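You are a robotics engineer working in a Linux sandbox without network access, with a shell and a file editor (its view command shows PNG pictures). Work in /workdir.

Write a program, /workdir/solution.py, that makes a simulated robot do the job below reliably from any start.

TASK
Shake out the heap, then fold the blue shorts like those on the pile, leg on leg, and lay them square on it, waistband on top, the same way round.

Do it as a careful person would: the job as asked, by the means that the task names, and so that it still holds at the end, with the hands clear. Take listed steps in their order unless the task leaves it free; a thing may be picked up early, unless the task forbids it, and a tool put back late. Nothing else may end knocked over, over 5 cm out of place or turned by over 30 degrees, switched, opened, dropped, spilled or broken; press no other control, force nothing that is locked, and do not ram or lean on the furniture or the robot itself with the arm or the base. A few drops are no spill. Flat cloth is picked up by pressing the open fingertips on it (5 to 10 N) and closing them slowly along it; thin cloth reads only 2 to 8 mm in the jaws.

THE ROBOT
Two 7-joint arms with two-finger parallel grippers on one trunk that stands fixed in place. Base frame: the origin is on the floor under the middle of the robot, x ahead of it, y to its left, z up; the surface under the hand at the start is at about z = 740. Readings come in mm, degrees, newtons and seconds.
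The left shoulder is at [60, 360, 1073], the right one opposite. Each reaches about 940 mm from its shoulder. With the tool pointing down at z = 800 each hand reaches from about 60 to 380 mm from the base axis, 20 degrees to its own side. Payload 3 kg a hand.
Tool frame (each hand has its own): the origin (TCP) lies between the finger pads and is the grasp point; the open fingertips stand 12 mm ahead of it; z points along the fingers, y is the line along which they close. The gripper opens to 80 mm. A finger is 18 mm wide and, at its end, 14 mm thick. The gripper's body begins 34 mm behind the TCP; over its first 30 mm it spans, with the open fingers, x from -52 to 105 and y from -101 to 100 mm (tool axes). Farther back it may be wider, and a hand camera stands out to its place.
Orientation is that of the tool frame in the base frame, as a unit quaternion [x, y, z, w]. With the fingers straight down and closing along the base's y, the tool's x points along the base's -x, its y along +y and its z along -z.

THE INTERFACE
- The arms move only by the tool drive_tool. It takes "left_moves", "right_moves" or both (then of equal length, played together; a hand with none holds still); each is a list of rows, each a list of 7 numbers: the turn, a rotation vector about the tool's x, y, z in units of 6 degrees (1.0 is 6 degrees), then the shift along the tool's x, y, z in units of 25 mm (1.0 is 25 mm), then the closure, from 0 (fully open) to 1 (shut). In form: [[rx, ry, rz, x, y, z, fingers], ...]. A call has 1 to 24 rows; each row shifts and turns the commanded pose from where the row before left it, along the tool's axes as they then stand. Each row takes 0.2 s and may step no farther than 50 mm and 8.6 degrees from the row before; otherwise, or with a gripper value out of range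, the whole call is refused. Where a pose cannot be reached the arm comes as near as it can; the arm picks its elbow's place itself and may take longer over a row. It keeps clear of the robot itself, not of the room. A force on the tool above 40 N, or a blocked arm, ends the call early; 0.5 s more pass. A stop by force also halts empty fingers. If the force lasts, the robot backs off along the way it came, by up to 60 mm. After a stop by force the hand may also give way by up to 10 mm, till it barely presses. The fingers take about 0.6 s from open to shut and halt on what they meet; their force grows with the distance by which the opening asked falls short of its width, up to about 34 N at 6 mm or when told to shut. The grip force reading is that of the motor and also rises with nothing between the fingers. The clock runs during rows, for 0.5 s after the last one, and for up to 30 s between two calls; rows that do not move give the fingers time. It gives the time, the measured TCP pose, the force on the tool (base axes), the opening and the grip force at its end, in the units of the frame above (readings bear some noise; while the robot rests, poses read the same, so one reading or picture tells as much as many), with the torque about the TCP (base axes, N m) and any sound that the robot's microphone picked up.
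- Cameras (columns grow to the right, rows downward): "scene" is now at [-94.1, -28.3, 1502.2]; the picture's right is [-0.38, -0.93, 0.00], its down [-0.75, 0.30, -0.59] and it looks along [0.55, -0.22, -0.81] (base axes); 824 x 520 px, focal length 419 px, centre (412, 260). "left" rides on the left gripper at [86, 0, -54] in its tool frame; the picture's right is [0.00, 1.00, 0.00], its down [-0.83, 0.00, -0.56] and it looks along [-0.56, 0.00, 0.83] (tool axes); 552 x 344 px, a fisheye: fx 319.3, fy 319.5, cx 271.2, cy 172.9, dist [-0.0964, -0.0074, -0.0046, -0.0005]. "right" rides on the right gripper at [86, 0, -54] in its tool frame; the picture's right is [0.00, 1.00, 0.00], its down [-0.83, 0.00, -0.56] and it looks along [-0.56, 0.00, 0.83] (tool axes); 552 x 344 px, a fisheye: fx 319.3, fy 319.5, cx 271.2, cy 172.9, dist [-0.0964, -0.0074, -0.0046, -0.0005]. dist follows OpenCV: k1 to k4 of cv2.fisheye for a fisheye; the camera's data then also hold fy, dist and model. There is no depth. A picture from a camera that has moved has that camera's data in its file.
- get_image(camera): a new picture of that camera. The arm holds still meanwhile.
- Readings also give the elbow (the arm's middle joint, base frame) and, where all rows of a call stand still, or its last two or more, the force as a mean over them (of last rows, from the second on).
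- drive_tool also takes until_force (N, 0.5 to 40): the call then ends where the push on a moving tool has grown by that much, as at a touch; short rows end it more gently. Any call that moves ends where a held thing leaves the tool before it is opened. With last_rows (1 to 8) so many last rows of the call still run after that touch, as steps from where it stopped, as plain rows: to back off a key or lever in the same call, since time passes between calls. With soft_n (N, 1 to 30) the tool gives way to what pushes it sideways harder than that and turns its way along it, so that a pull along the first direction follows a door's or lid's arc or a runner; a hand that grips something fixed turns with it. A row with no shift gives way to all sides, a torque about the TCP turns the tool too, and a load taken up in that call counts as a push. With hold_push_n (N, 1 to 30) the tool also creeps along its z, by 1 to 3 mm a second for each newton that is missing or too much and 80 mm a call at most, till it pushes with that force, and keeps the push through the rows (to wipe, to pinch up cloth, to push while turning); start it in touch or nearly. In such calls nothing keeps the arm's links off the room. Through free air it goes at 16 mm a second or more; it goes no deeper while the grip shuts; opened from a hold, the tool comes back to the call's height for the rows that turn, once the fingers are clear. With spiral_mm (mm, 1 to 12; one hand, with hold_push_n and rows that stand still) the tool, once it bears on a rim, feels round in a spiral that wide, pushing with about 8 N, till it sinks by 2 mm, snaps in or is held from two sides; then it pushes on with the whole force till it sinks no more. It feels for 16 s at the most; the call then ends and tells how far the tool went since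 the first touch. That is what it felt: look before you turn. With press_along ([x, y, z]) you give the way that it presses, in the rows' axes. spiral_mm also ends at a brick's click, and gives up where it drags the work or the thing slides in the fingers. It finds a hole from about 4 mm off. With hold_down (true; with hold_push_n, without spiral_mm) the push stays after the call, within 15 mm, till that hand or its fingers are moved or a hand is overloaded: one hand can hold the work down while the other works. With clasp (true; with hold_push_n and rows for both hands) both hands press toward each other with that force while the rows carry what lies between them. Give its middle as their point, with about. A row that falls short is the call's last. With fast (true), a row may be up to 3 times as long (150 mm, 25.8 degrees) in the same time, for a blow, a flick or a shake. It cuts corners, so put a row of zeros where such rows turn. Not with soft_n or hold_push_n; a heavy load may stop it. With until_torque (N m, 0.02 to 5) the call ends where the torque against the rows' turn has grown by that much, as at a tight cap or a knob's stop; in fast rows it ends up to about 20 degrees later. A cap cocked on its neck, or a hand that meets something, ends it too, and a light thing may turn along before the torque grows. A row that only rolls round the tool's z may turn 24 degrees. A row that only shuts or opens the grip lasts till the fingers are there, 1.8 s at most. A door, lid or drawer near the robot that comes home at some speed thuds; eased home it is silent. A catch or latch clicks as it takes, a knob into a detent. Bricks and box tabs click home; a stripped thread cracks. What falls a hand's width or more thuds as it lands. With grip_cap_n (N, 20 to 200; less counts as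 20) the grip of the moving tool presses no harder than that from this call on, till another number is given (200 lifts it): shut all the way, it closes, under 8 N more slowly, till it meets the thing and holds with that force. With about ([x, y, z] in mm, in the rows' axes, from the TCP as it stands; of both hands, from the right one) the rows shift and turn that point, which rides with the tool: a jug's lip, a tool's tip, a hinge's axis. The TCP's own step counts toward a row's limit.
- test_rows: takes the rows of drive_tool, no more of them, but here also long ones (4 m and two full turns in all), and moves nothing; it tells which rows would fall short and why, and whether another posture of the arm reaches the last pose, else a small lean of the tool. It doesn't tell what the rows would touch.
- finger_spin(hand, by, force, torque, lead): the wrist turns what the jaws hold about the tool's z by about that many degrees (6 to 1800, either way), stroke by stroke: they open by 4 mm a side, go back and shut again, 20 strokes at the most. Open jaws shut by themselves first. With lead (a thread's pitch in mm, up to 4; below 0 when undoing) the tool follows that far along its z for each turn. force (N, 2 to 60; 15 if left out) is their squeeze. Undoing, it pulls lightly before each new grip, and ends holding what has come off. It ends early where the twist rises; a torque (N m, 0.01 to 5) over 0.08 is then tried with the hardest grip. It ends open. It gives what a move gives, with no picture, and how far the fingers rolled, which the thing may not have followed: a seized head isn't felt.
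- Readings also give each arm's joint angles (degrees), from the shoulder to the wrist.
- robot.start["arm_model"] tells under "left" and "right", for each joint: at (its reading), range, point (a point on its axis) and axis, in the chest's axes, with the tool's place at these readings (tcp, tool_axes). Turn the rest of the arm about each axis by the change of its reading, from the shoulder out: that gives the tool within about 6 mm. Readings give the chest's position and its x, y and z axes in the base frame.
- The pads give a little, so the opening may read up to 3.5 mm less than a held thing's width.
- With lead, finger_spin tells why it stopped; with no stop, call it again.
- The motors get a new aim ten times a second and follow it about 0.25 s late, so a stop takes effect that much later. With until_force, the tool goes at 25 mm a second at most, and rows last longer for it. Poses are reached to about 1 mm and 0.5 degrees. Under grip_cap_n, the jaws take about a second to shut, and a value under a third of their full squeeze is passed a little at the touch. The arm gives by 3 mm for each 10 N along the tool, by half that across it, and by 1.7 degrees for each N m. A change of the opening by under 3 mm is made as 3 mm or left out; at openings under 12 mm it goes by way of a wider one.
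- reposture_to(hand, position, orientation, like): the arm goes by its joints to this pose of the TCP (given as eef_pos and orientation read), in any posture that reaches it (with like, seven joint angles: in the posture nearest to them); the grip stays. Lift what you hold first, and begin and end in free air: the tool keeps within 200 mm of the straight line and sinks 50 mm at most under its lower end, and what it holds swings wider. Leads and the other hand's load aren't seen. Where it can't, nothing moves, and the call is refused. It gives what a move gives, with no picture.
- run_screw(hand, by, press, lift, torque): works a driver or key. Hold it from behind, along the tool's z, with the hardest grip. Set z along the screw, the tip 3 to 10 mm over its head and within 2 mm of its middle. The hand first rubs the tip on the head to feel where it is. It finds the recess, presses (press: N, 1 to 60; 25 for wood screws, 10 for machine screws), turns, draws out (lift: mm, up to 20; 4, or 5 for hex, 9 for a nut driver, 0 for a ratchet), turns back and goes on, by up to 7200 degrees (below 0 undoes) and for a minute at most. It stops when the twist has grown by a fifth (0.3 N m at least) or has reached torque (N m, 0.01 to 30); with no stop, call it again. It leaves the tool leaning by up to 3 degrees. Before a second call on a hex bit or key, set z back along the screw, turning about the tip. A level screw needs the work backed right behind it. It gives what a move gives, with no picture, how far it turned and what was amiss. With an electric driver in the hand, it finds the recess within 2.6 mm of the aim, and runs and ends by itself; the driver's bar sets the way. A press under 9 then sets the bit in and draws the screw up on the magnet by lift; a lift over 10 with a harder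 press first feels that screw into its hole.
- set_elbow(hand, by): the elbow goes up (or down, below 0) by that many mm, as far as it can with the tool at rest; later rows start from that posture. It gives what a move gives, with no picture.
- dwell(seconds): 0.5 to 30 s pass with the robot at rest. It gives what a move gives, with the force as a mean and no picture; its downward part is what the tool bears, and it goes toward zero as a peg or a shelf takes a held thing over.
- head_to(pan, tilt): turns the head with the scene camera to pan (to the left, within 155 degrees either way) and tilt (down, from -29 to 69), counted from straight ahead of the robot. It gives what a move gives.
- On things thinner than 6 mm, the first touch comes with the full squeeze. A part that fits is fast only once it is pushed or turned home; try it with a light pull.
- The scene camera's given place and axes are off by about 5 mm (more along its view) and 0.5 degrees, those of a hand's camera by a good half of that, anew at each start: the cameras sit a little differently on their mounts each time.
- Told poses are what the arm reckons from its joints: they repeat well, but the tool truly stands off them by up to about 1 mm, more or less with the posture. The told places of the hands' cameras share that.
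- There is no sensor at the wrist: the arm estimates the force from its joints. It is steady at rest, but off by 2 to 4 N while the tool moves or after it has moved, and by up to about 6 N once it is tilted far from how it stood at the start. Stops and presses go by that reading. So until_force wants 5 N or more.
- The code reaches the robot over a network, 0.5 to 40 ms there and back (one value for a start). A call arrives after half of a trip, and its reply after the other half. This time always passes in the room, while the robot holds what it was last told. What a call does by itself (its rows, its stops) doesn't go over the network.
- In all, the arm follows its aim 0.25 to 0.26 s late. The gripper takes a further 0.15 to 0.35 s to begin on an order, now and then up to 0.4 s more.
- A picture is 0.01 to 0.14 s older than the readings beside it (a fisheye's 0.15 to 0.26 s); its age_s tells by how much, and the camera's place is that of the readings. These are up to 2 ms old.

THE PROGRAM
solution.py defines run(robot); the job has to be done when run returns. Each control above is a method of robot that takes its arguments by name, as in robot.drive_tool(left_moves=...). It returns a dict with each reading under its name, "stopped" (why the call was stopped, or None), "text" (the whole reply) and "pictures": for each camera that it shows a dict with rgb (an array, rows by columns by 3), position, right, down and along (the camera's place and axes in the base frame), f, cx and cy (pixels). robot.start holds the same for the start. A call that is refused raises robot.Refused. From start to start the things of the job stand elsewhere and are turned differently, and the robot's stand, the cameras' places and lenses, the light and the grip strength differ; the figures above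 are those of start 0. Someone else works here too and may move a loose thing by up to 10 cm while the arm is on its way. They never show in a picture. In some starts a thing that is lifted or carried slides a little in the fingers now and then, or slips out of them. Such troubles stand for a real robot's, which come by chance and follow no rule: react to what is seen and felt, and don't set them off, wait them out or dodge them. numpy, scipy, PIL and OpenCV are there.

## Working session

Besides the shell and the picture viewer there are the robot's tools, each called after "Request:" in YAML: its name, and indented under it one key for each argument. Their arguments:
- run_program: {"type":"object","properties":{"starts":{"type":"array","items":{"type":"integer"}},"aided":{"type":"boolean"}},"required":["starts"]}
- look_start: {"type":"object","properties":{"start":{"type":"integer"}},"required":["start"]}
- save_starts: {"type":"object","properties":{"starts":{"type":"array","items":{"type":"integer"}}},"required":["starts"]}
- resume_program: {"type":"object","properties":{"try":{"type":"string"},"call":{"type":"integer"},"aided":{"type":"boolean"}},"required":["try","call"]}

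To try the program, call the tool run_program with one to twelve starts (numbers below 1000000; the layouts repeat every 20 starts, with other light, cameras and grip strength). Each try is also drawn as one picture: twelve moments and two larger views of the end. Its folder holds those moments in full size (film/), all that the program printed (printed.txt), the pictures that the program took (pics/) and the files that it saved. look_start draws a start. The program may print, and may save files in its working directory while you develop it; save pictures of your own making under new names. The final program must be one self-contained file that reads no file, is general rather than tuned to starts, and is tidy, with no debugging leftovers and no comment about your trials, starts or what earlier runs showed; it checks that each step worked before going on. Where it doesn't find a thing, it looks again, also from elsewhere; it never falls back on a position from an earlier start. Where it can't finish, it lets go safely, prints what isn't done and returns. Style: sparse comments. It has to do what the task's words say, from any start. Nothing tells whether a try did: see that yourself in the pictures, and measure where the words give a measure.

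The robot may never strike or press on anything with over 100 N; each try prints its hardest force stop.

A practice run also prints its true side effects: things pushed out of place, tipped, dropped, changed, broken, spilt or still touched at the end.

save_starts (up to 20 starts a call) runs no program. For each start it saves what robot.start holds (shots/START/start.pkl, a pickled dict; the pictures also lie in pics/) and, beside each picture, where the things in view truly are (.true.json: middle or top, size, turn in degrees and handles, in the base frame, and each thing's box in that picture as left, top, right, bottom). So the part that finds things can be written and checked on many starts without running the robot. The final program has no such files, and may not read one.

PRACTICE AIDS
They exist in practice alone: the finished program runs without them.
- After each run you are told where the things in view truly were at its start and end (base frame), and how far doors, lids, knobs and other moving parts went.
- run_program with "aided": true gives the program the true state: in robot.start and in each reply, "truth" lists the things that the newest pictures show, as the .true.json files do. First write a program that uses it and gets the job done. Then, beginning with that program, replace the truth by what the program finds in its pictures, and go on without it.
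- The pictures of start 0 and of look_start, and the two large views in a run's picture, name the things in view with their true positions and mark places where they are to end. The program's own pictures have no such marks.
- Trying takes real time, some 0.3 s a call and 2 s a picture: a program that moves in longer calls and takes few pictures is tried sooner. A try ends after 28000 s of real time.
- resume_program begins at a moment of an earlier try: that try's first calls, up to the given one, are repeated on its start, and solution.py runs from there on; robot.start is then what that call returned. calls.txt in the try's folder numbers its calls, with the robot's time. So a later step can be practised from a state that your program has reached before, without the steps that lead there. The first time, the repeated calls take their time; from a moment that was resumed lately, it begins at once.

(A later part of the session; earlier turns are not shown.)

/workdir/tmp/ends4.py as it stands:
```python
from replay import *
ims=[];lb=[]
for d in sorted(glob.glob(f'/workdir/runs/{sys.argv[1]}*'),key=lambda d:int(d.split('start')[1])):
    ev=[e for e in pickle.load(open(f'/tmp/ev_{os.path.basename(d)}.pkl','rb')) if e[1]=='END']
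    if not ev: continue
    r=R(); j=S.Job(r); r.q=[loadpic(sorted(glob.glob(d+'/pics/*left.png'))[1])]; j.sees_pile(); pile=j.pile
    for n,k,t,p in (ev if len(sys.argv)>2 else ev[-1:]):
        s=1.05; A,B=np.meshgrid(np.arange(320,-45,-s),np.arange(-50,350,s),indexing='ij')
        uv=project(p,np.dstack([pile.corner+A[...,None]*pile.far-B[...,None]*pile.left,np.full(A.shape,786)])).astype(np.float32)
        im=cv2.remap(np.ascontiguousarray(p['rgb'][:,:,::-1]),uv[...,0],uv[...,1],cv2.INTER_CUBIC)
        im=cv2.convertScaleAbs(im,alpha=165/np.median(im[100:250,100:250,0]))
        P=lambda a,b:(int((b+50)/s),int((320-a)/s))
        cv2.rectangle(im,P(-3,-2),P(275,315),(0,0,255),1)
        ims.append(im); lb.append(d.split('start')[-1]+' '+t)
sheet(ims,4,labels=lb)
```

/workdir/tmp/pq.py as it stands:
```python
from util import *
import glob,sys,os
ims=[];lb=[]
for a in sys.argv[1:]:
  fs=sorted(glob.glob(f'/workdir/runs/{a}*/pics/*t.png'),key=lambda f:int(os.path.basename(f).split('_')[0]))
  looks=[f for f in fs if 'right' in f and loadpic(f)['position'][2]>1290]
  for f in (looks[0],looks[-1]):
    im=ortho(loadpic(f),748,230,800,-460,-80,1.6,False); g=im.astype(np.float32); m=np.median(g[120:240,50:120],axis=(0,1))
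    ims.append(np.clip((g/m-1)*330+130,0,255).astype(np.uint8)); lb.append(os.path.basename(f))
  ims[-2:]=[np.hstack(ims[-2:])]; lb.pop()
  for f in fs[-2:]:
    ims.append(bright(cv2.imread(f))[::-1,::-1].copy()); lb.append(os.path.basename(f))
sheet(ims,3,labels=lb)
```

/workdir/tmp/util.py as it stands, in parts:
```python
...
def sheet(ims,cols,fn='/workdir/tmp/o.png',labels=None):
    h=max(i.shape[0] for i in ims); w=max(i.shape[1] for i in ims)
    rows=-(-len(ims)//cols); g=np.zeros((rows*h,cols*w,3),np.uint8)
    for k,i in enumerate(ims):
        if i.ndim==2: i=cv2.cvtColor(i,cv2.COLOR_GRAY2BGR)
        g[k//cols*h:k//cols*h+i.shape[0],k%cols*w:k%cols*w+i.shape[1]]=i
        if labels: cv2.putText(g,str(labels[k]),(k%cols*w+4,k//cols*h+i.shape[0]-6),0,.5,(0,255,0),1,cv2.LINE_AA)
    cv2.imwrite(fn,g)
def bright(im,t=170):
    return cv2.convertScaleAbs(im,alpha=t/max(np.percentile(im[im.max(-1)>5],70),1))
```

Request:
resume_program:
  try: "031_start111"
  call: 93
  aided: true

```text
start 111: the program ran to its end; ended at 243 s after 42 calls; force stops 0; side effects: none; picture: runs/041_start111/film.png
truly, at the start (base frame, mm): blue work shorts middle [463.0, -174.0, 774.0], its own corners (two of the hem, then the upper outer ends) [[484.0, -218.0, 741.0], [495.0, -105.0, 741.0], [501.0, -96.0, 766.0], [502.0, -213.0, 762.0]], the middle of its top edge [462.0, -90.0, 784.0], 18% lying open; folded work shorts middle [462.0, 190.0, 764.0], turned -85.0 degrees; folded work shorts middle [453.0, 189.0, 748.0], turned -86.0 degrees
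truly, at the end (base frame, mm): blue work shorts middle [449.0, 204.0, 784.0], its own corners (two of the hem, then the upper outer ends) [[523.0, 30.0, 764.0], [503.0, 53.0, 773.0], [602.0, 177.0, 792.0], [587.0, 174.0, 784.0]], the middle of its top edge [567.0, 336.0, 793.0], 30% lying open; folded work shorts middle [462.0, 190.0, 764.0], turned -85.0 degrees; folded work shorts middle [453.0, 189.0, 748.0], turned -86.0 degrees
    [273.0, 307.0, 1.0]
begin top 774.0 own [[279.0, -418.0, 751.0], [285.0, -414.0, 750.0], [731.0, -276.0, 755.0], [721.0, -245.0, 745.0]] neck [700.0, -115.0, 762.0] open 0.47 c [500.0, -240.0, 748.0]
None [ 415.2 -445.5  818.7]
stroked top 772.0 own [[278.0, -421.0, 751.0], [287.0, -419.0, 760.0], [732.0, -278.0, 753.0], [721.0, -246.0, 745.0]] neck [700.0, -118.0, 762.0] open 0.47 c [501.0, -244.0, 747.0]
    [467.0, 115.0, 181.0, 232.0, 262.0, 291.0, 2.0]
    [272.0, 306.0, 2.0]
laid top 812.0 own [[523.0, 30.0, 764.0], [503.0, 53.0, 773.0], [599.0, 189.0, 801.0], [586.0, 178.0, 789.0]] neck [566.0, 340.0, 793.0] open 0.3 c [448.0, 205.0, 784.0]
None [573.6 125.5 858.5] [23.4, 21.4, 1.1, 124.5, -1.2, 33.7, -60.1]
    [7.0, 6.0, 5.0, -6.0, 19.0, 19.0]
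False
end top 812.0 own [[523.0, 30.0, 764.0], [503.0, 53.0, 773.0], [602.0, 177.0, 792.0], [587.0, 174.0, 784.0]] neck [567.0, 336.0, 793.0] open 0.3 c [449.0, 204.0, 784.0]
```

```bash
cd /workdir; cp dev/final_B.py solution.py; cd tmp; python3 pq.py 041; cat dry.py | head -60; cat fake.py | head -80
```

```text
# dry run of the row splitting on a perfect fake arm
import sys; sys.path.insert(0,'/workdir'); sys.path.insert(0,'/workdir/tmp')
from util import *
import solution as S
from scipy.spatial.transform import Rotation as Ro
class R:
    class Refused(Exception): pass
    def __init__(s): s.start=start(0); s.st=dict(s.start)
    def drive_tool(s,**k):
        for h in S.HANDS:
            rows=k.get(h+'_moves')
            if not rows: continue
            assert len(rows)<=24
            p=np.array(s.st[h+'_eef_pos'],float); F=Ro.from_quat(s.st[h+'_orientation']).as_matrix(); m=3 if k.get('fast') else 1
            for r in rows:
                assert np.linalg.norm(r[3:6])*25<=50*m and np.linalg.norm(r[:3])*6<=8.6*m,r
                p=p+F@np.array(r[3:6])*25; F=F@Ro.from_rotvec(np.array(r[:3])*6,degrees=True).as_matrix()
            print(h,len(rows),p.round())
            s.st={**s.st,h+'_eef_pos':p+(0,0,8),h+'_orientation':Ro.from_matrix(F).as_quat(),'stopped':None}
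        return s.st
a=S.Arms(R())
a.move(left=[((475,210,900),),((450,-220,1380),S.down()),((600,-220,850),),((450,-220,1380),),((600,-220,850),)])
a.move_pair([(500,-280,1310)],300,step=70); a.move_pair([(500,-280,1310)],540,step=240/45,until_force=6)
from marks import *
for l,p,sh in list(looks('012*'))+list(looks('011*')):
    d=S.find_doubled_shorts(sh); print(l,d.sizes.round(),d.ok,d.corner.round(),S.heading(d.far))
for s in (0,1,2,3,4,5,7,8,10,13,14,18):
    p=loadpic(sorted(glob.glob(f'/workdir/runs/014_start{s}/pics/*left.png'))[1])
    v=S.View(p,z=770,cell=1.5); sh=max(v.shapes(v.blue(v.table_tint())),key=lambda s:s.middle[1])
    a,b=sh.straight_side(90),sh.straight_side(180)
    f=S.Frame(sh,S.unit(a-S.left_of(b)))
    t=json.load(open(f'/workdir/shots/{s}/pics/000_scene.true.json'))['things']; t=max((x for x in t if 'yaw' in x),key=lambda x:x['centre'][2])
    u=S.towards(t['yaw']+90); d=f.corner-t['centre'][:2]
    print(s,round(S.heading(a)-180-t['yaw'],1),round((S.heading(b)-270-t['yaw']+180)%360-180,1),round(d@u),round(d@S.left_of(u)),round(f.depth),round(f.width),f.corner.round())
print(S.closing_yaw('left',S.towards(90)),S.closing_yaw('right',S.towards(-90)),S.closing_yaw('left',S.towards(180)),S.closing_yaw('right',S.towards(180)))
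```

View /workdir/tmp/o.png

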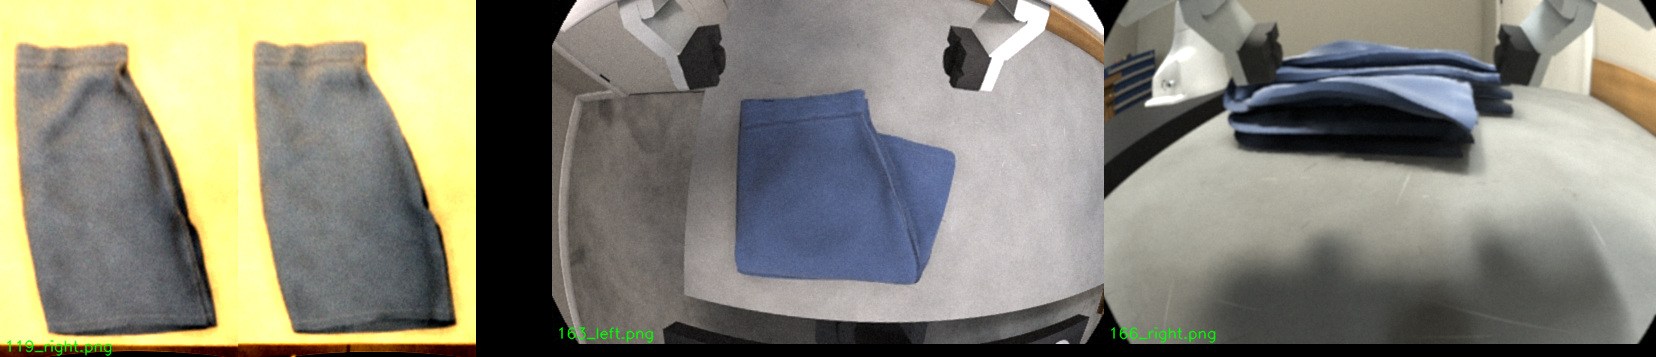

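```bash
cd /workdir; cp dev/final_C.py solution.py; python3 -c "import solution"; python3 -m pyflakes solution.py 2>&1 | head; awk 'length>120' solution.py | head
```

```text
python3.13: No module named pyflakes
```

Request:
run_program:
  starts: [161,162,163,164,165,166,167,168,169,170,171,179]

```text
start 161: the program ran to its end; ended at 287 s after 145 calls; force stops 0; side effects: none; picture: runs/042_start161/film.png
truly, at the start (base frame, mm): blue work shorts middle [444.0, -144.0, 773.0], its own corners (two of the hem, then the upper outer ends) [[398.0, -134.0, 741.0], [407.0, -263.0, 741.0], [512.0, -262.0, 745.0], [537.0, -114.0, 742.0]], the middle of its top edge [464.0, -220.0, 741.0], 18% lying open; folded work shorts middle [498.0, 197.0, 764.0], turned -79.0 degrees; folded work shorts middle [492.0, 199.0, 748.0], turned -81.0 degrees
truly, at the end (base frame, mm): blue work shorts middle [483.0, 218.0, 783.0], its own corners (two of the hem, then the upper outer ends) [[567.0, 41.0, 771.0], [560.0, 66.0, 774.0], [639.0, 221.0, 787.0], [640.0, 208.0, 788.0]], the middle of its top edge [585.0, 366.0, 775.0], 30% lying open; folded work shorts middle [498.0, 197.0, 764.0], turned -79.0 degrees; folded work shorts middle [492.0, 199.0, 748.0], turned -81.0 degrees

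start 162: the program ran to its end; ended at 790 s after 389 calls; force stops 0; side effects: none; picture: runs/042_start162/film.png
truly, at the start (base frame, mm): blue work shorts middle [444.0, -144.0, 773.0], its own corners (two of the hem, then the upper outer ends) [[398.0, -134.0, 741.0], [407.0, -263.0, 741.0], [512.0, -262.0, 745.0], [537.0, -114.0, 742.0]], the middle of its top edge [464.0, -220.0, 741.0], 18% lying open; folded work shorts middle [510.0, 204.0, 764.0], turned -77.0 degrees; folded work shorts middle [502.0, 207.0, 748.0], turned -79.0 degrees
truly, at the end (base frame, mm): blue work shorts middle [484.0, 227.0, 783.0], its own corners (two of the hem, then the upper outer ends) [[567.0, 79.0, 777.0], [577.0, 85.0, 786.0], [644.0, 212.0, 786.0], [643.0, 212.0, 791.0]], the middle of its top edge [605.0, 383.0, 788.0], 31% lying open; folded work shorts middle [510.0, 204.0, 764.0], turned -77.0 degrees; folded work shorts middle [502.0, 207.0, 748.0], turned -79.0 degrees
Trying again: the left hand fell short.
Trying again: an edge lies out of reach.
Trying again: an edge lies out of reach.

start 163: the program ran to its end; ended at 585 s after 306 calls; force stops 0; side effects: none; picture: runs/042_start163/film.png
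truly, at the start (base frame, mm): blue work shorts middle [463.0, -174.0, 774.0], its own corners (two of the hem, then the upper outer ends) [[484.0, -218.0, 741.0], [495.0, -105.0, 741.0], [501.0, -96.0, 766.0], [502.0, -213.0, 762.0]], the middle of its top edge [462.0, -90.0, 784.0], 18% lying open; folded work shorts middle [548.0, 244.0, 764.0], turned -86.0 degrees; folded work shorts middle [540.0, 243.0, 748.0], turned -87.0 degrees
truly, at the end (base frame, mm): blue work shorts middle [528.0, 269.0, 783.0], its own corners (two of the hem, then the upper outer ends) [[595.0, 99.0, 778.0], [626.0, 129.0, 782.0], [677.0, 223.0, 781.0], [682.0, 240.0, 790.0]], the middle of its top edge [665.0, 407.0, 778.0], 31% lying open; folded work shorts middle [548.0, 244.0, 764.0], turned -86.0 degrees; folded work shorts middle [540.0, 243.0, 748.0], turned -87.0 degrees

start 164: the program ran to its end; ended at 237 s after 122 calls; force stops 0; side effects: none; picture: runs/042_start164/film.png
truly, at the start (base frame, mm): blue work shorts middle [456.0, -185.0, 773.0], its own corners (two of the hem, then the upper outer ends) [[502.0, -196.0, 741.0], [493.0, -67.0, 741.0], [388.0, -67.0, 745.0], [363.0, -216.0, 742.0]], the middle of its top edge [436.0, -110.0, 741.0], 18% lying open; folded work shorts middle [499.0, 202.0, 764.0], turned -79.0 degrees; folded work shorts middle [492.0, 204.0, 748.0], turned -80.0 degrees
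truly, at the end (base frame, mm): blue work shorts middle [480.0, 227.0, 782.0], its own corners (two of the hem, then the upper outer ends) [[568.0, 66.0, 792.0], [547.0, 76.0, 773.0], [648.0, 217.0, 795.0], [649.0, 213.0, 779.0]], the middle of its top edge [599.0, 383.0, 780.0], 31% lying open; folded work shorts middle [499.0, 202.0, 764.0], turned -79.0 degrees; folded work shorts middle [492.0, 204.0, 748.0], turned -80.0 degrees

start 165: the program ran to its end; ended at 576 s after 299 calls; force stops 0; side effects: none; picture: runs/042_start165/film.png
truly, at the start (base frame, mm): blue work shorts middle [456.0, -185.0, 773.0], its own corners (two of the hem, then the upper outer ends) [[502.0, -196.0, 741.0], [493.0, -67.0, 741.0], [388.0, -67.0, 745.0], [363.0, -216.0, 742.0]], the middle of its top edge [436.0, -110.0, 741.0], 18% lying open; folded work shorts middle [476.0, 155.0, 764.0], turned -93.0 degrees; folded work shorts middle [465.0, 154.0, 748.0], turned -95.0 degrees
truly, at the end (base frame, mm): blue work shorts middle [471.0, 177.0, 782.0], its own corners (two of the hem, then the upper outer ends) [[521.0, -7.0, 782.0], [494.0, 3.0, 774.0], [627.0, 129.0, 790.0], [622.0, 127.0, 782.0]], the middle of its top edge [628.0, 302.0, 785.0], 32% lying open; folded work shorts middle [476.0, 155.0, 764.0], turned -93.0 degrees; folded work shorts middle [465.0, 154.0, 748.0], turned -95.0 degrees

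start 166: the program ran to its end; ended at 226 s after 121 calls; force stops 0; side effects: none; picture: runs/042_start166/film.png
truly, at the start (base frame, mm): blue work shorts middle [444.0, -144.0, 773.0], its own corners (two of the hem, then the upper outer ends) [[398.0, -134.0, 741.0], [407.0, -263.0, 741.0], [512.0, -262.0, 745.0], [537.0, -114.0, 742.0]], the middle of its top edge [464.0, -220.0, 741.0], 18% lying open; folded work shorts middle [499.0, 172.0, 764.0], turned -100.0 degrees; folded work shorts middle [492.0, 178.0, 748.0], turned -101.0 degrees
truly, at the end (base frame, mm): blue work shorts middle [493.0, 192.0, 782.0], its own corners (two of the hem, then the upper outer ends) [[511.0, 7.0, 777.0], [491.0, 20.0, 773.0], [642.0, 125.0, 801.0], [636.0, 107.0, 775.0]], the middle of its top edge [669.0, 291.0, 777.0], 32% lying open; folded work shorts middle [499.0, 172.0, 764.0], turned -100.0 degrees; folded work shorts middle [492.0, 178.0, 748.0], turned -101.0 degrees

start 167: the program ran to its end; ended at 1898 s after 979 calls; force stops 0; side effects: none; picture: runs/042_start167/film.png
truly, at the start (base frame, mm): blue work shorts middle [437.0, -156.0, 774.0], its own corners (two of the hem, then the upper outer ends) [[416.0, -112.0, 741.0], [405.0, -224.0, 741.0], [399.0, -234.0, 766.0], [399.0, -117.0, 762.0]], the middle of its top edge [438.0, -239.0, 784.0], 18% lying open; folded work shorts middle [492.0, 219.0, 764.0], turned -98.0 degrees; folded work shorts middle [483.0, 224.0, 748.0], turned -100.0 degrees
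truly, at the end (base frame, mm): blue work shorts middle [477.0, 233.0, 784.0], its own corners (two of the hem, then the upper outer ends) [[469.0, 55.0, 769.0], [513.0, 46.0, 784.0], [599.0, 159.0, 782.0], [619.0, 178.0, 792.0]], the middle of its top edge [637.0, 344.0, 772.0], 32% lying open; folded work shorts middle [487.0, 211.0, 764.0], turned -101.0 degrees; folded work shorts middle [483.0, 223.0, 748.0], turned -100.0 degrees
Trying again: the cloth slipped from the right hand.
Trying again: the fingers did not catch the heap.
Trying again: an edge lies out of reach.
Trying again: an arm is too twisted to come near the trunk.

start 168: the program ran to its end; ended at 282 s after 149 calls; force stops 0; side effects: none; picture: runs/042_start168/film.png
truly, at the start (base frame, mm): blue work shorts middle [456.0, -185.0, 773.0], its own corners (two of the hem, then the upper outer ends) [[502.0, -196.0, 741.0], [493.0, -67.0, 741.0], [388.0, -67.0, 745.0], [363.0, -216.0, 742.0]], the middle of its top edge [436.0, -110.0, 741.0], 18% lying open; folded work shorts middle [554.0, 175.0, 764.0], turned -92.0 degrees; folded work shorts middle [544.0, 172.0, 748.0], turned -93.0 degrees
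truly, at the end (base frame, mm): blue work shorts middle [535.0, 193.0, 782.0], its own corners (two of the hem, then the upper outer ends) [[604.0, 38.0, 784.0], [551.0, 19.0, 782.0], [698.0, 136.0, 796.0], [690.0, 137.0, 781.0]], the middle of its top edge [696.0, 316.0, 786.0], 32% lying open; folded work shorts middle [554.0, 175.0, 764.0], turned -92.0 degrees; folded work shorts middle [544.0, 172.0, 748.0], turned -93.0 degrees

start 169: the program ran to its end; ended at 244 s after 121 calls; force stops 0; side effects: none; picture: runs/042_start169/film.png
truly, at the start (base frame, mm): blue work shorts middle [456.0, -185.0, 773.0], its own corners (two of the hem, then the upper outer ends) [[502.0, -196.0, 741.0], [493.0, -67.0, 741.0], [388.0, -67.0, 745.0], [363.0, -216.0, 742.0]], the middle of its top edge [436.0, -110.0, 741.0], 18% lying open; folded work shorts middle [567.0, 196.0, 764.0], turned -81.0 degrees; folded work shorts middle [559.0, 197.0, 748.0], turned -82.0 degrees
truly, at the end (base frame, mm): blue work shorts middle [553.0, 220.0, 783.0], its own corners (two of the hem, then the upper outer ends) [[660.0, 61.0, 791.0], [638.0, 77.0, 773.0], [707.0, 204.0, 801.0], [704.0, 197.0, 780.0]], the middle of its top edge [670.0, 375.0, 778.0], 30% lying open; folded work shorts middle [567.0, 196.0, 764.0], turned -81.0 degrees; folded work shorts middle [559.0, 197.0, 748.0], turned -82.0 degrees

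start 170: the program ran to its end; ended at 704 s after 355 calls; force stops 0; side effects: none; picture: runs/042_start170/film.png
truly, at the start (base frame, mm): blue work shorts middle [463.0, -174.0, 774.0], its own corners (two of the hem, then the upper outer ends) [[484.0, -218.0, 741.0], [495.0, -105.0, 741.0], [501.0, -96.0, 766.0], [502.0, -213.0, 762.0]], the middle of its top edge [462.0, -90.0, 784.0], 18% lying open; folded work shorts middle [532.0, 216.0, 764.0], turned -93.0 degrees; folded work shorts middle [521.0, 216.0, 748.0], turned -95.0 degrees
truly, at the end (base frame, mm): blue work shorts middle [524.0, 228.0, 783.0], its own corners (two of the hem, then the upper outer ends) [[561.0, 51.0, 766.0], [571.0, 50.0, 794.0], [683.0, 181.0, 786.0], [672.0, 174.0, 789.0]], the middle of its top edge [682.0, 355.0, 790.0], 31% lying open; folded work shorts middle [532.0, 216.0, 764.0], turned -93.0 degrees; folded work shorts middle [521.0, 216.0, 748.0], turned -95.0 degrees
Trying again: the cloth slipped from the right hand.
Trying again: the cloth slipped from the left hand.
Trying again: an arm is too twisted to come near the trunk.

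start 171: the program ran to its end; ended at 718 s after 375 calls; force stops 0; side effects: none; picture: runs/042_start171/film.png
truly, at the start (base frame, mm): blue work shorts middle [463.0, -174.0, 774.0], its own corners (two of the hem, then the upper outer ends) [[484.0, -218.0, 741.0], [495.0, -105.0, 741.0], [501.0, -96.0, 766.0], [502.0, -213.0, 762.0]], the middle of its top edge [462.0, -90.0, 784.0], 18% lying open; folded work shorts middle [462.0, 190.0, 764.0], turned -85.0 degrees; folded work shorts middle [453.0, 189.0, 748.0], turned -86.0 degrees
truly, at the end (base frame, mm): blue work shorts middle [441.0, 212.0, 783.0], its own corners (two of the hem, then the upper outer ends) [[511.0, 34.0, 781.0], [482.0, 35.0, 784.0], [600.0, 186.0, 797.0], [603.0, 188.0, 782.0]], the middle of its top edge [576.0, 358.0, 789.0], 32% lying open; folded work shorts middle [462.0, 190.0, 764.0], turned -85.0 degrees; folded work shorts middle [453.0, 189.0, 748.0], turned -86.0 degrees
Trying again: an edge lies too near the pile.
Trying again: an edge lies too near the pile.

start 179: the program ran to its end; ended at 752 s after 370 calls; force stops 0; side effects: none; picture: runs/042_start179/film.png
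truly, at the start (base frame, mm): blue work shorts middle [456.0, -185.0, 773.0], its own corners (two of the hem, then the upper outer ends) [[502.0, -196.0, 741.0], [493.0, -67.0, 741.0], [388.0, -67.0, 745.0], [363.0, -216.0, 742.0]], the middle of its top edge [436.0, -110.0, 741.0], 18% lying open; folded work shorts middle [551.0, 195.0, 764.0], turned -90.0 degrees; folded work shorts middle [540.0, 190.0, 748.0], turned -92.0 degrees
truly, at the end (base frame, mm): blue work shorts middle [535.0, 212.0, 783.0], its own corners (two of the hem, then the upper outer ends) [[576.0, 44.0, 775.0], [613.0, 38.0, 780.0], [680.0, 159.0, 775.0], [681.0, 164.0, 794.0]], the middle of its top edge [681.0, 343.0, 786.0], 30% lying open; folded work shorts middle [551.0, 195.0, 764.0], turned -90.0 degrees; folded work shorts middle [540.0, 190.0, 748.0], turned -92.0 degrees
Trying again: the cloth slipped from the right hand.
```

```bash
cd /workdir/tmp; python3 replay.py 042 2>&1 | tail -120; cat > truth2.py <<'E'
import numpy as np
T={
161:((498,197),-79,[[567,41,771],[560,66,774],[639,221,787],[640,208,788],[585,366,775]]),
162:((510,204),-77,[[567,79,777],[577,85,786],[644,212,786],[643,212,791],[605,383,788]]),
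163:((548,244),-86,[[595,99,778],[626,129,782],[677,223,781],[682,240,790],[665,407,778]]),
164:((499,202),-79,[[568,66,792],[547,76,773],[648,217,795],[649,213,779],[599,383,780]]),
165:((476,155),-93,[[521,-7,782],[494,3,774],[627,129,790],[622,127,782],[628,302,785]]),
166:((499,172),-100,[[511,7,777],[491,20,773],[642,125,801],[636,107,775],[669,291,777]]),
167:((487,211),-101,[[469,55,769],[513,46,784],[599,159,782],[619,178,792],[637,344,772]]),
168:((554,175),-92,[[604,38,784],[551,19,782],[698,136,796],[690,137,781],[696,316,786]]),
169:((567,196),-81,[[660,61,791],[638,77,773],[707,204,801],[704,197,780],[670,375,778]]),
170:((532,216),-93,[[561,51,766],[571,50,794],[683,181,786],[672,174,789],[682,355,790]]),
171:((462,190),-85,[[511,34,781],[482,35,784],[600,186,797],[603,188,782],[576,358,789]]),
179:((551,195),-90,[[576,44,775],[613,38,780],[680,159,775],[681,164,794],[681,343,786]]),
}
for k,(c,t,P) in T.items():
    a=np.radians(t+90); far=np.array([np.cos(a),np.sin(a)]); left=np.array([-far[1],far[0]]); P=np.array(P,float); d=P[:,:2]-c
    A,B=d@far,-d@left
    print(k,'hem past right %3.0f %3.0f | waist past far %3.0f %3.0f mid %3.0f | mid past left %3.0f | dh %.0f dw %.0f | waist z %.0f'%(B[0]-158.5,B[1]-158.5,A[2]-139,A[3]-139,A[4]-139,-B[4]-158.5,np.linalg.norm(d[0]-d[1]),np.linalg.norm(d[2]-d[3]),P[2:4,2].max()))
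E
python3 truth2.py; python3 ends4.py 042
```

```text
042_start161 003:46 | 067:157 | 093:182 band[[314,-101],[318,-469]] | 
   118:223 open[341 284 -13 223 486 349 251 185 494 333 234 192] | 147:115 dbl[461 115 179 236 262 295 3] | 
   178:END[16 -0 9 1 15 16]
042_start162 003:45 | 047:147 band[[413,-312],[563,-653]] | 054:148 band[[415,-314],[563,-657]] | 093:150 | 097:150 | 152:176 band[[350,-100],[371,-455]] | 
   178:227 open[375 284 1 227 462 345 245 186 479 326 229 185] | 206:125 dbl[468 125* 193 256* 285* 321 7] | 299:142 | 302:142 | 337:137 | 360:171 band[[345,-157],[348,-497]] | 
   385:227 open[375 285 -4 227 471 349 247 188 469 331 234 187] | 411:117 dbl[464 117 194 246 271 303 6] | 
   440:END[10 12 1 6 -7* 12]REJ
042_start163 003:50 | 063:193 band[[329,-72],[316,-453]] | 
   089:241 open[380 294 -3 241 486 345 246 186 488 352 245 193] | 119:121 dbl[475 121 194 243 273 313 2] | 
   149:END[10 1 -1 5 -9* 15]REJ | 165:53 | 252:140 | 276:187 band[[334,-96],[310,-463]] | 
   298:236 open[380 287 -7 236 488 355 247 186 488 351 253 187] | 324:123 dbl[477 123* 197 236 268 313 6] | 
   351:END[14 8 0 3 -5 11]
042_start164 003:44 | 065:168 band[[338,-146],[364,-471]] | 
   092:226 open[356 280 -10 226 475 345 248 185 479 345 251 190] | 121:117 dbl[461 117 186 247 275 306 2] | 
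   151:END[17 6 20 8 -2 20]
042_start165 003:44 | 064:161 | 091:177 band[[388,-40],[328,-403]] | 
   117:221 open[347 283 -12 221 480 339 245 179 488 352 258 190] | 145:117 dbl[467 117 179 244 272 299 2] | 
   173:END[13 9 9 -0 19 19] | 189:59 | 242:145 | 266:167 band[[311,-112],[341,-487]] | 
   289:224 open[369 281 -6 224 479 349 249 180 481 348 247 185] | 315:115 dbl[457 115 190 241 272 308 3] | 
   345:END[26 -0 15 2 8 14]
042_start166 003:45 | 064:183 band[[298,-104],[311,-465]] | 
   091:222 open[362 279 -12 222 478 340 244 181 476 343 240 186] | 119:115 dbl[456 115 183 244 268 301 2] | 
   149:END[26 8 17 -1 7 15]
042_start167 003:48 | 046:38 | 106:152 band[[415,-173],[488,-522]] | 
   132:221 open[360 281 0 221 464 324 230 178 478 331 239 184] | 159:117 dbl[461 117 181 242 269 306 3] | 
   188:END[47 -0 50* 73* -4 72*]REJ | 198:21 | 214:53 | 266:190 band[[339,-99],[336,-451]] | 
   289:224 open[360 285 -9 224 477 343 250 178 482 348 247 187] | 315:115 dbl[460 115 187 240 268 299 2] | 
   341:END[10 1 -2 3 0 10] | 356:52 | 430:110 | 453:115 | 456:115 | 505:163 band[[360,-197],[459,-555]] | 527:117 | 559:156 | 581:176 band[[328,-83],[311,-445]] | 
   606:215 open[350 285 -2 215 472 318* 202* 185 480 346 252 184] | 655:178 band[[326,-164],[400,-528]] | 
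   677:216 open[371 286 -12 216 483 345 242 183 473 318* 215* 184] | 703:115 dbl[460 115 188 242 274 321 7] | 
   729:END[71* 4 55* 60* 7 60*]REJ | 743:55 | 790:146 | 813:167 band[[319,-120],[344,-483]] | 
   834:209 open[368 285 -14 209 475 307* 203* 179 480 349 245 186] | 882:160 band[[386,-109],[362,-460]] | 
   903:206 open[355 279 -8 206 471 303* 197* 182 476 344 241 188] | 950:158 | 973:176 band[[345,-182],[395,-532]] | 
   994:227 open[372 285 -10 227 478 346 249 181 465 338 247 185] | 1019:116 dbl[464 116 192 240 274 324 4] | 
   1044:END[8 11 -3 -1 19 22]
042_start168 003:45 | 064:133 | 099:184 band[[302,-121],[316,-484]] | 
   125:229 open[368 292 -3 229 483 350 255 185 484 345 249 185] | 153:120 dbl[464 120 188 248 277 311 2] | 
   181:END[21 13 12 -5 9 18]
042_start169 003:44 | 063:187 band[[304,-95],[295,-461]] | 
   089:226 open[360 286 -0 226 485 348 249 186 483 339 238 186] | 119:117 dbl[461 117 185 244 275 305 3] | 
   149:END[14 -4 9 4 1 18]
042_start170 003:48 | 066:169 band[[375,-61],[315,-420]] | 091:44 | 129:149 band[[381,-266],[537,-592]] | 154:42 | 206:130 band[[514,-319],[742,-580]] | 231:152 band[[344,-204],[417,-491]] | 252:104 | 304:152 | 327:177 band[[326,-107],[298,-470]] | 
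   349:223 open[371 284 5 223 468 343 244 182 480 345 233 184] | 376:116 dbl[465 116 192 241 268 315 4] | 
   403:END[24 -1 12 -7 13 13]
042_start171 003:48 | 062:137 | 089:166 band[[318,-111],[339,-483]] | 
   114:222 open[365 284 -3 222 461 333 251 177 479 349 241 189] | 
   123:223 open[364 285 -5 223 462 333 251 177 478 348 242 188] | 
   132:223 open[365 287 -7 223 465 334 252 177 479 347 243 187] | 188:160 band[[346,-159],[429,-507]] | 
   212:221 open[360 276 -9 221 469 337 236 185 478 337 241 185] | 246:117 dbl[469 117 186 235 264 300 2] | 
   273:END[-0* 5 -10 1 -2 25]REJ | 288:56 | 348:187 band[[300,-113],[311,-470]] | 
   370:225 open[368 284 -9 225 478 341 251 182 477 348 248 186] | 397:117 dbl[464 117 182 242 276 323 4] | 
   424:END[18 10 3 7 14 16]
042_start179 003:44 | 065:155 | 102:180 band[[398,-54],[343,-415]] | 126:59 | 181:133 | 204:157 band[[366,-188],[406,-508]] | 
   227:202 open[345 274 -20 202* 474 346 249 186 470 292* 181* 185] | 261:152 band[[411,-333],[583,-657]] | 285:192 band[[246,-317],[442,-556]] | 308:140 | 344:172 band[[370,-212],[419,-553]] | 
   367:227 open[365 289 -3 227 474 337 231 183 477 345 236 185] | 392:115 dbl[465 115 179 235 265 309 2] | 
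   419:END[13 2 2 -0 11 17]
161 hem past right   8 -18 | waist past far   4   2 mid -21 | mid past left  -9 | dh 26 dw 13 | waist z 788
162 hem past right -24 -27 | waist past far  -7  -8 mid  -6 | mid past left  -5 | dh 12 dw 1 | waist z 791
163 hem past right -11 -38 | waist past far -12  -6 mid -11 | mid past left  -4 | dh 43 dw 18 | waist z 790
164 hem past right -12 -26 | waist past far  10  10 mid  -6 | mid past left   0 | dh 23 dw 4 | waist z 795
165 hem past right   1  -8 | waist past far  13   8 mid   5 | mid past left  -4 | dh 29 dw 5 | waist z 790
166 hem past right   2  -7 | waist past far  10   7 mid   8 | mid past left -12 | dh 24 dw 19 | waist z 801
167 hem past right  -2  -1 | waist past far -19  -3 mid -17 | mid past left   1 | dh 45 dw 28 | waist z 792
168 hem past right -23  -2 | waist past far   6  -2 mid  -2 | mid past left -13 | dh 56 dw 8 | waist z 796
169 hem past right -11 -30 | waist past far   1  -4 mid  -9 | mid past left   2 | dh 27 dw 8 | waist z 801
170 hem past right   5   5 | waist past far  14   3 mid   4 | mid past left -12 | dh 10 dw 13 | waist z 789
171 hem past right   1  -2 | waist past far  -2   1 mid -11 | mid past left  -1 | dh 29 dw 4 | waist z 797
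179 hem past right  -8  -2 | waist past far -10  -9 mid  -9 | mid past left -10 | dh 37 dw 5 | waist z 794
```

View /workdir/tmp/o.png

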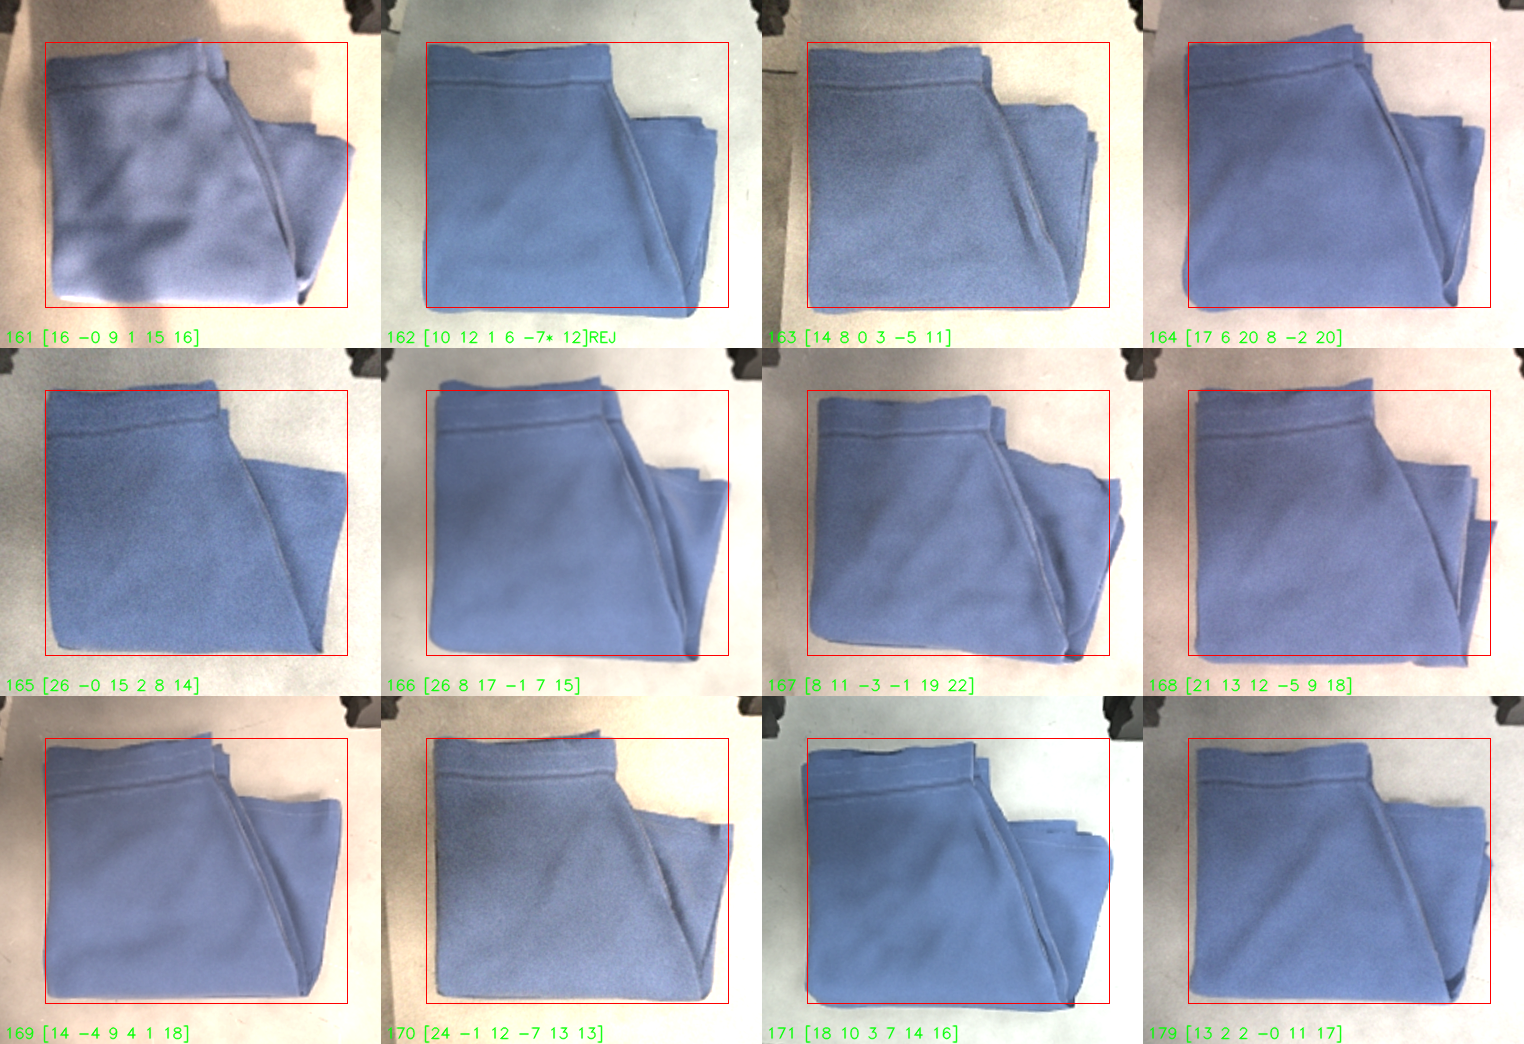

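```bash
cd /workdir; cmp solution.py dev/final_C.py && cmp solution.py runs/042_start167/solution.py && echo "final file = the file that ran"; grep -n "#\|print(\|open(\|truth" solution.py; cd tmp; python3 - <<'E'
from replay import *
ev=[e for e in pickle.load(open('/tmp/ev_042_start167.pkl','rb')) if e[1]=='END']
sheet([bright(e[3]['rgb'][::-1,::-1,::-1].copy()) for e in ev],2,labels=[e[0]+' '+e[2] for e in ev])
E
```

```text
final file = the file that ran
14:WALL = 872  # the gripper's body stays on this side of it
15:TOUCH = TABLE + 16  # TCP height with the fingertips on flat cloth
152:            # A further call begins by catching up with the last row of the one before.
230:        # Folds that slide out of the closing jaws end a call early.
402:    lean = 14 if np.linalg.norm(shape.rim(last) - shape.rim(first)) < 300 else 0  # keeps the wrists apart
643:            arms.move(right=(arms.at("right") + (0, -25, 50),), rest=1)  # makes room for a finger beside the pile
712:        skewed = fold - 6  # spreads the legs as far as those on the pile
727:        # The left hand keeps the shorts in place while the right one strokes its edge out.
736:        # Seen at a slant, a waistband that lies on the far edge shows beyond it.
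825:                print(f"Trying again: {setback}.")
837:        print("Not done: the shorts do not lie neatly folded on the pile.")
```

View /workdir/tmp/o.png

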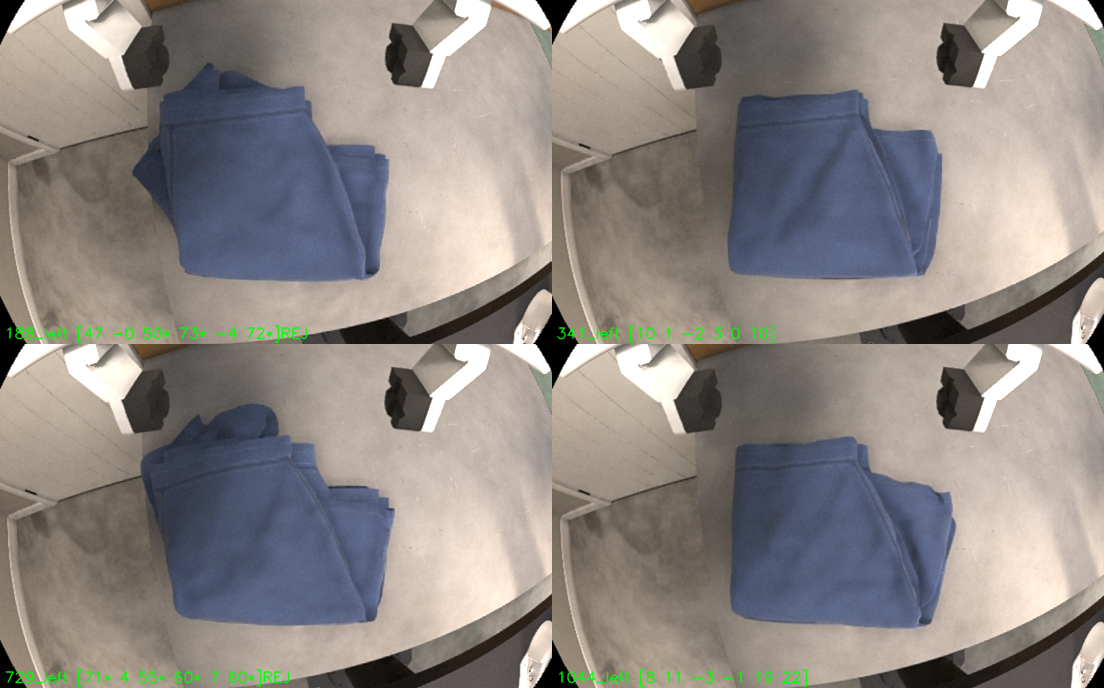

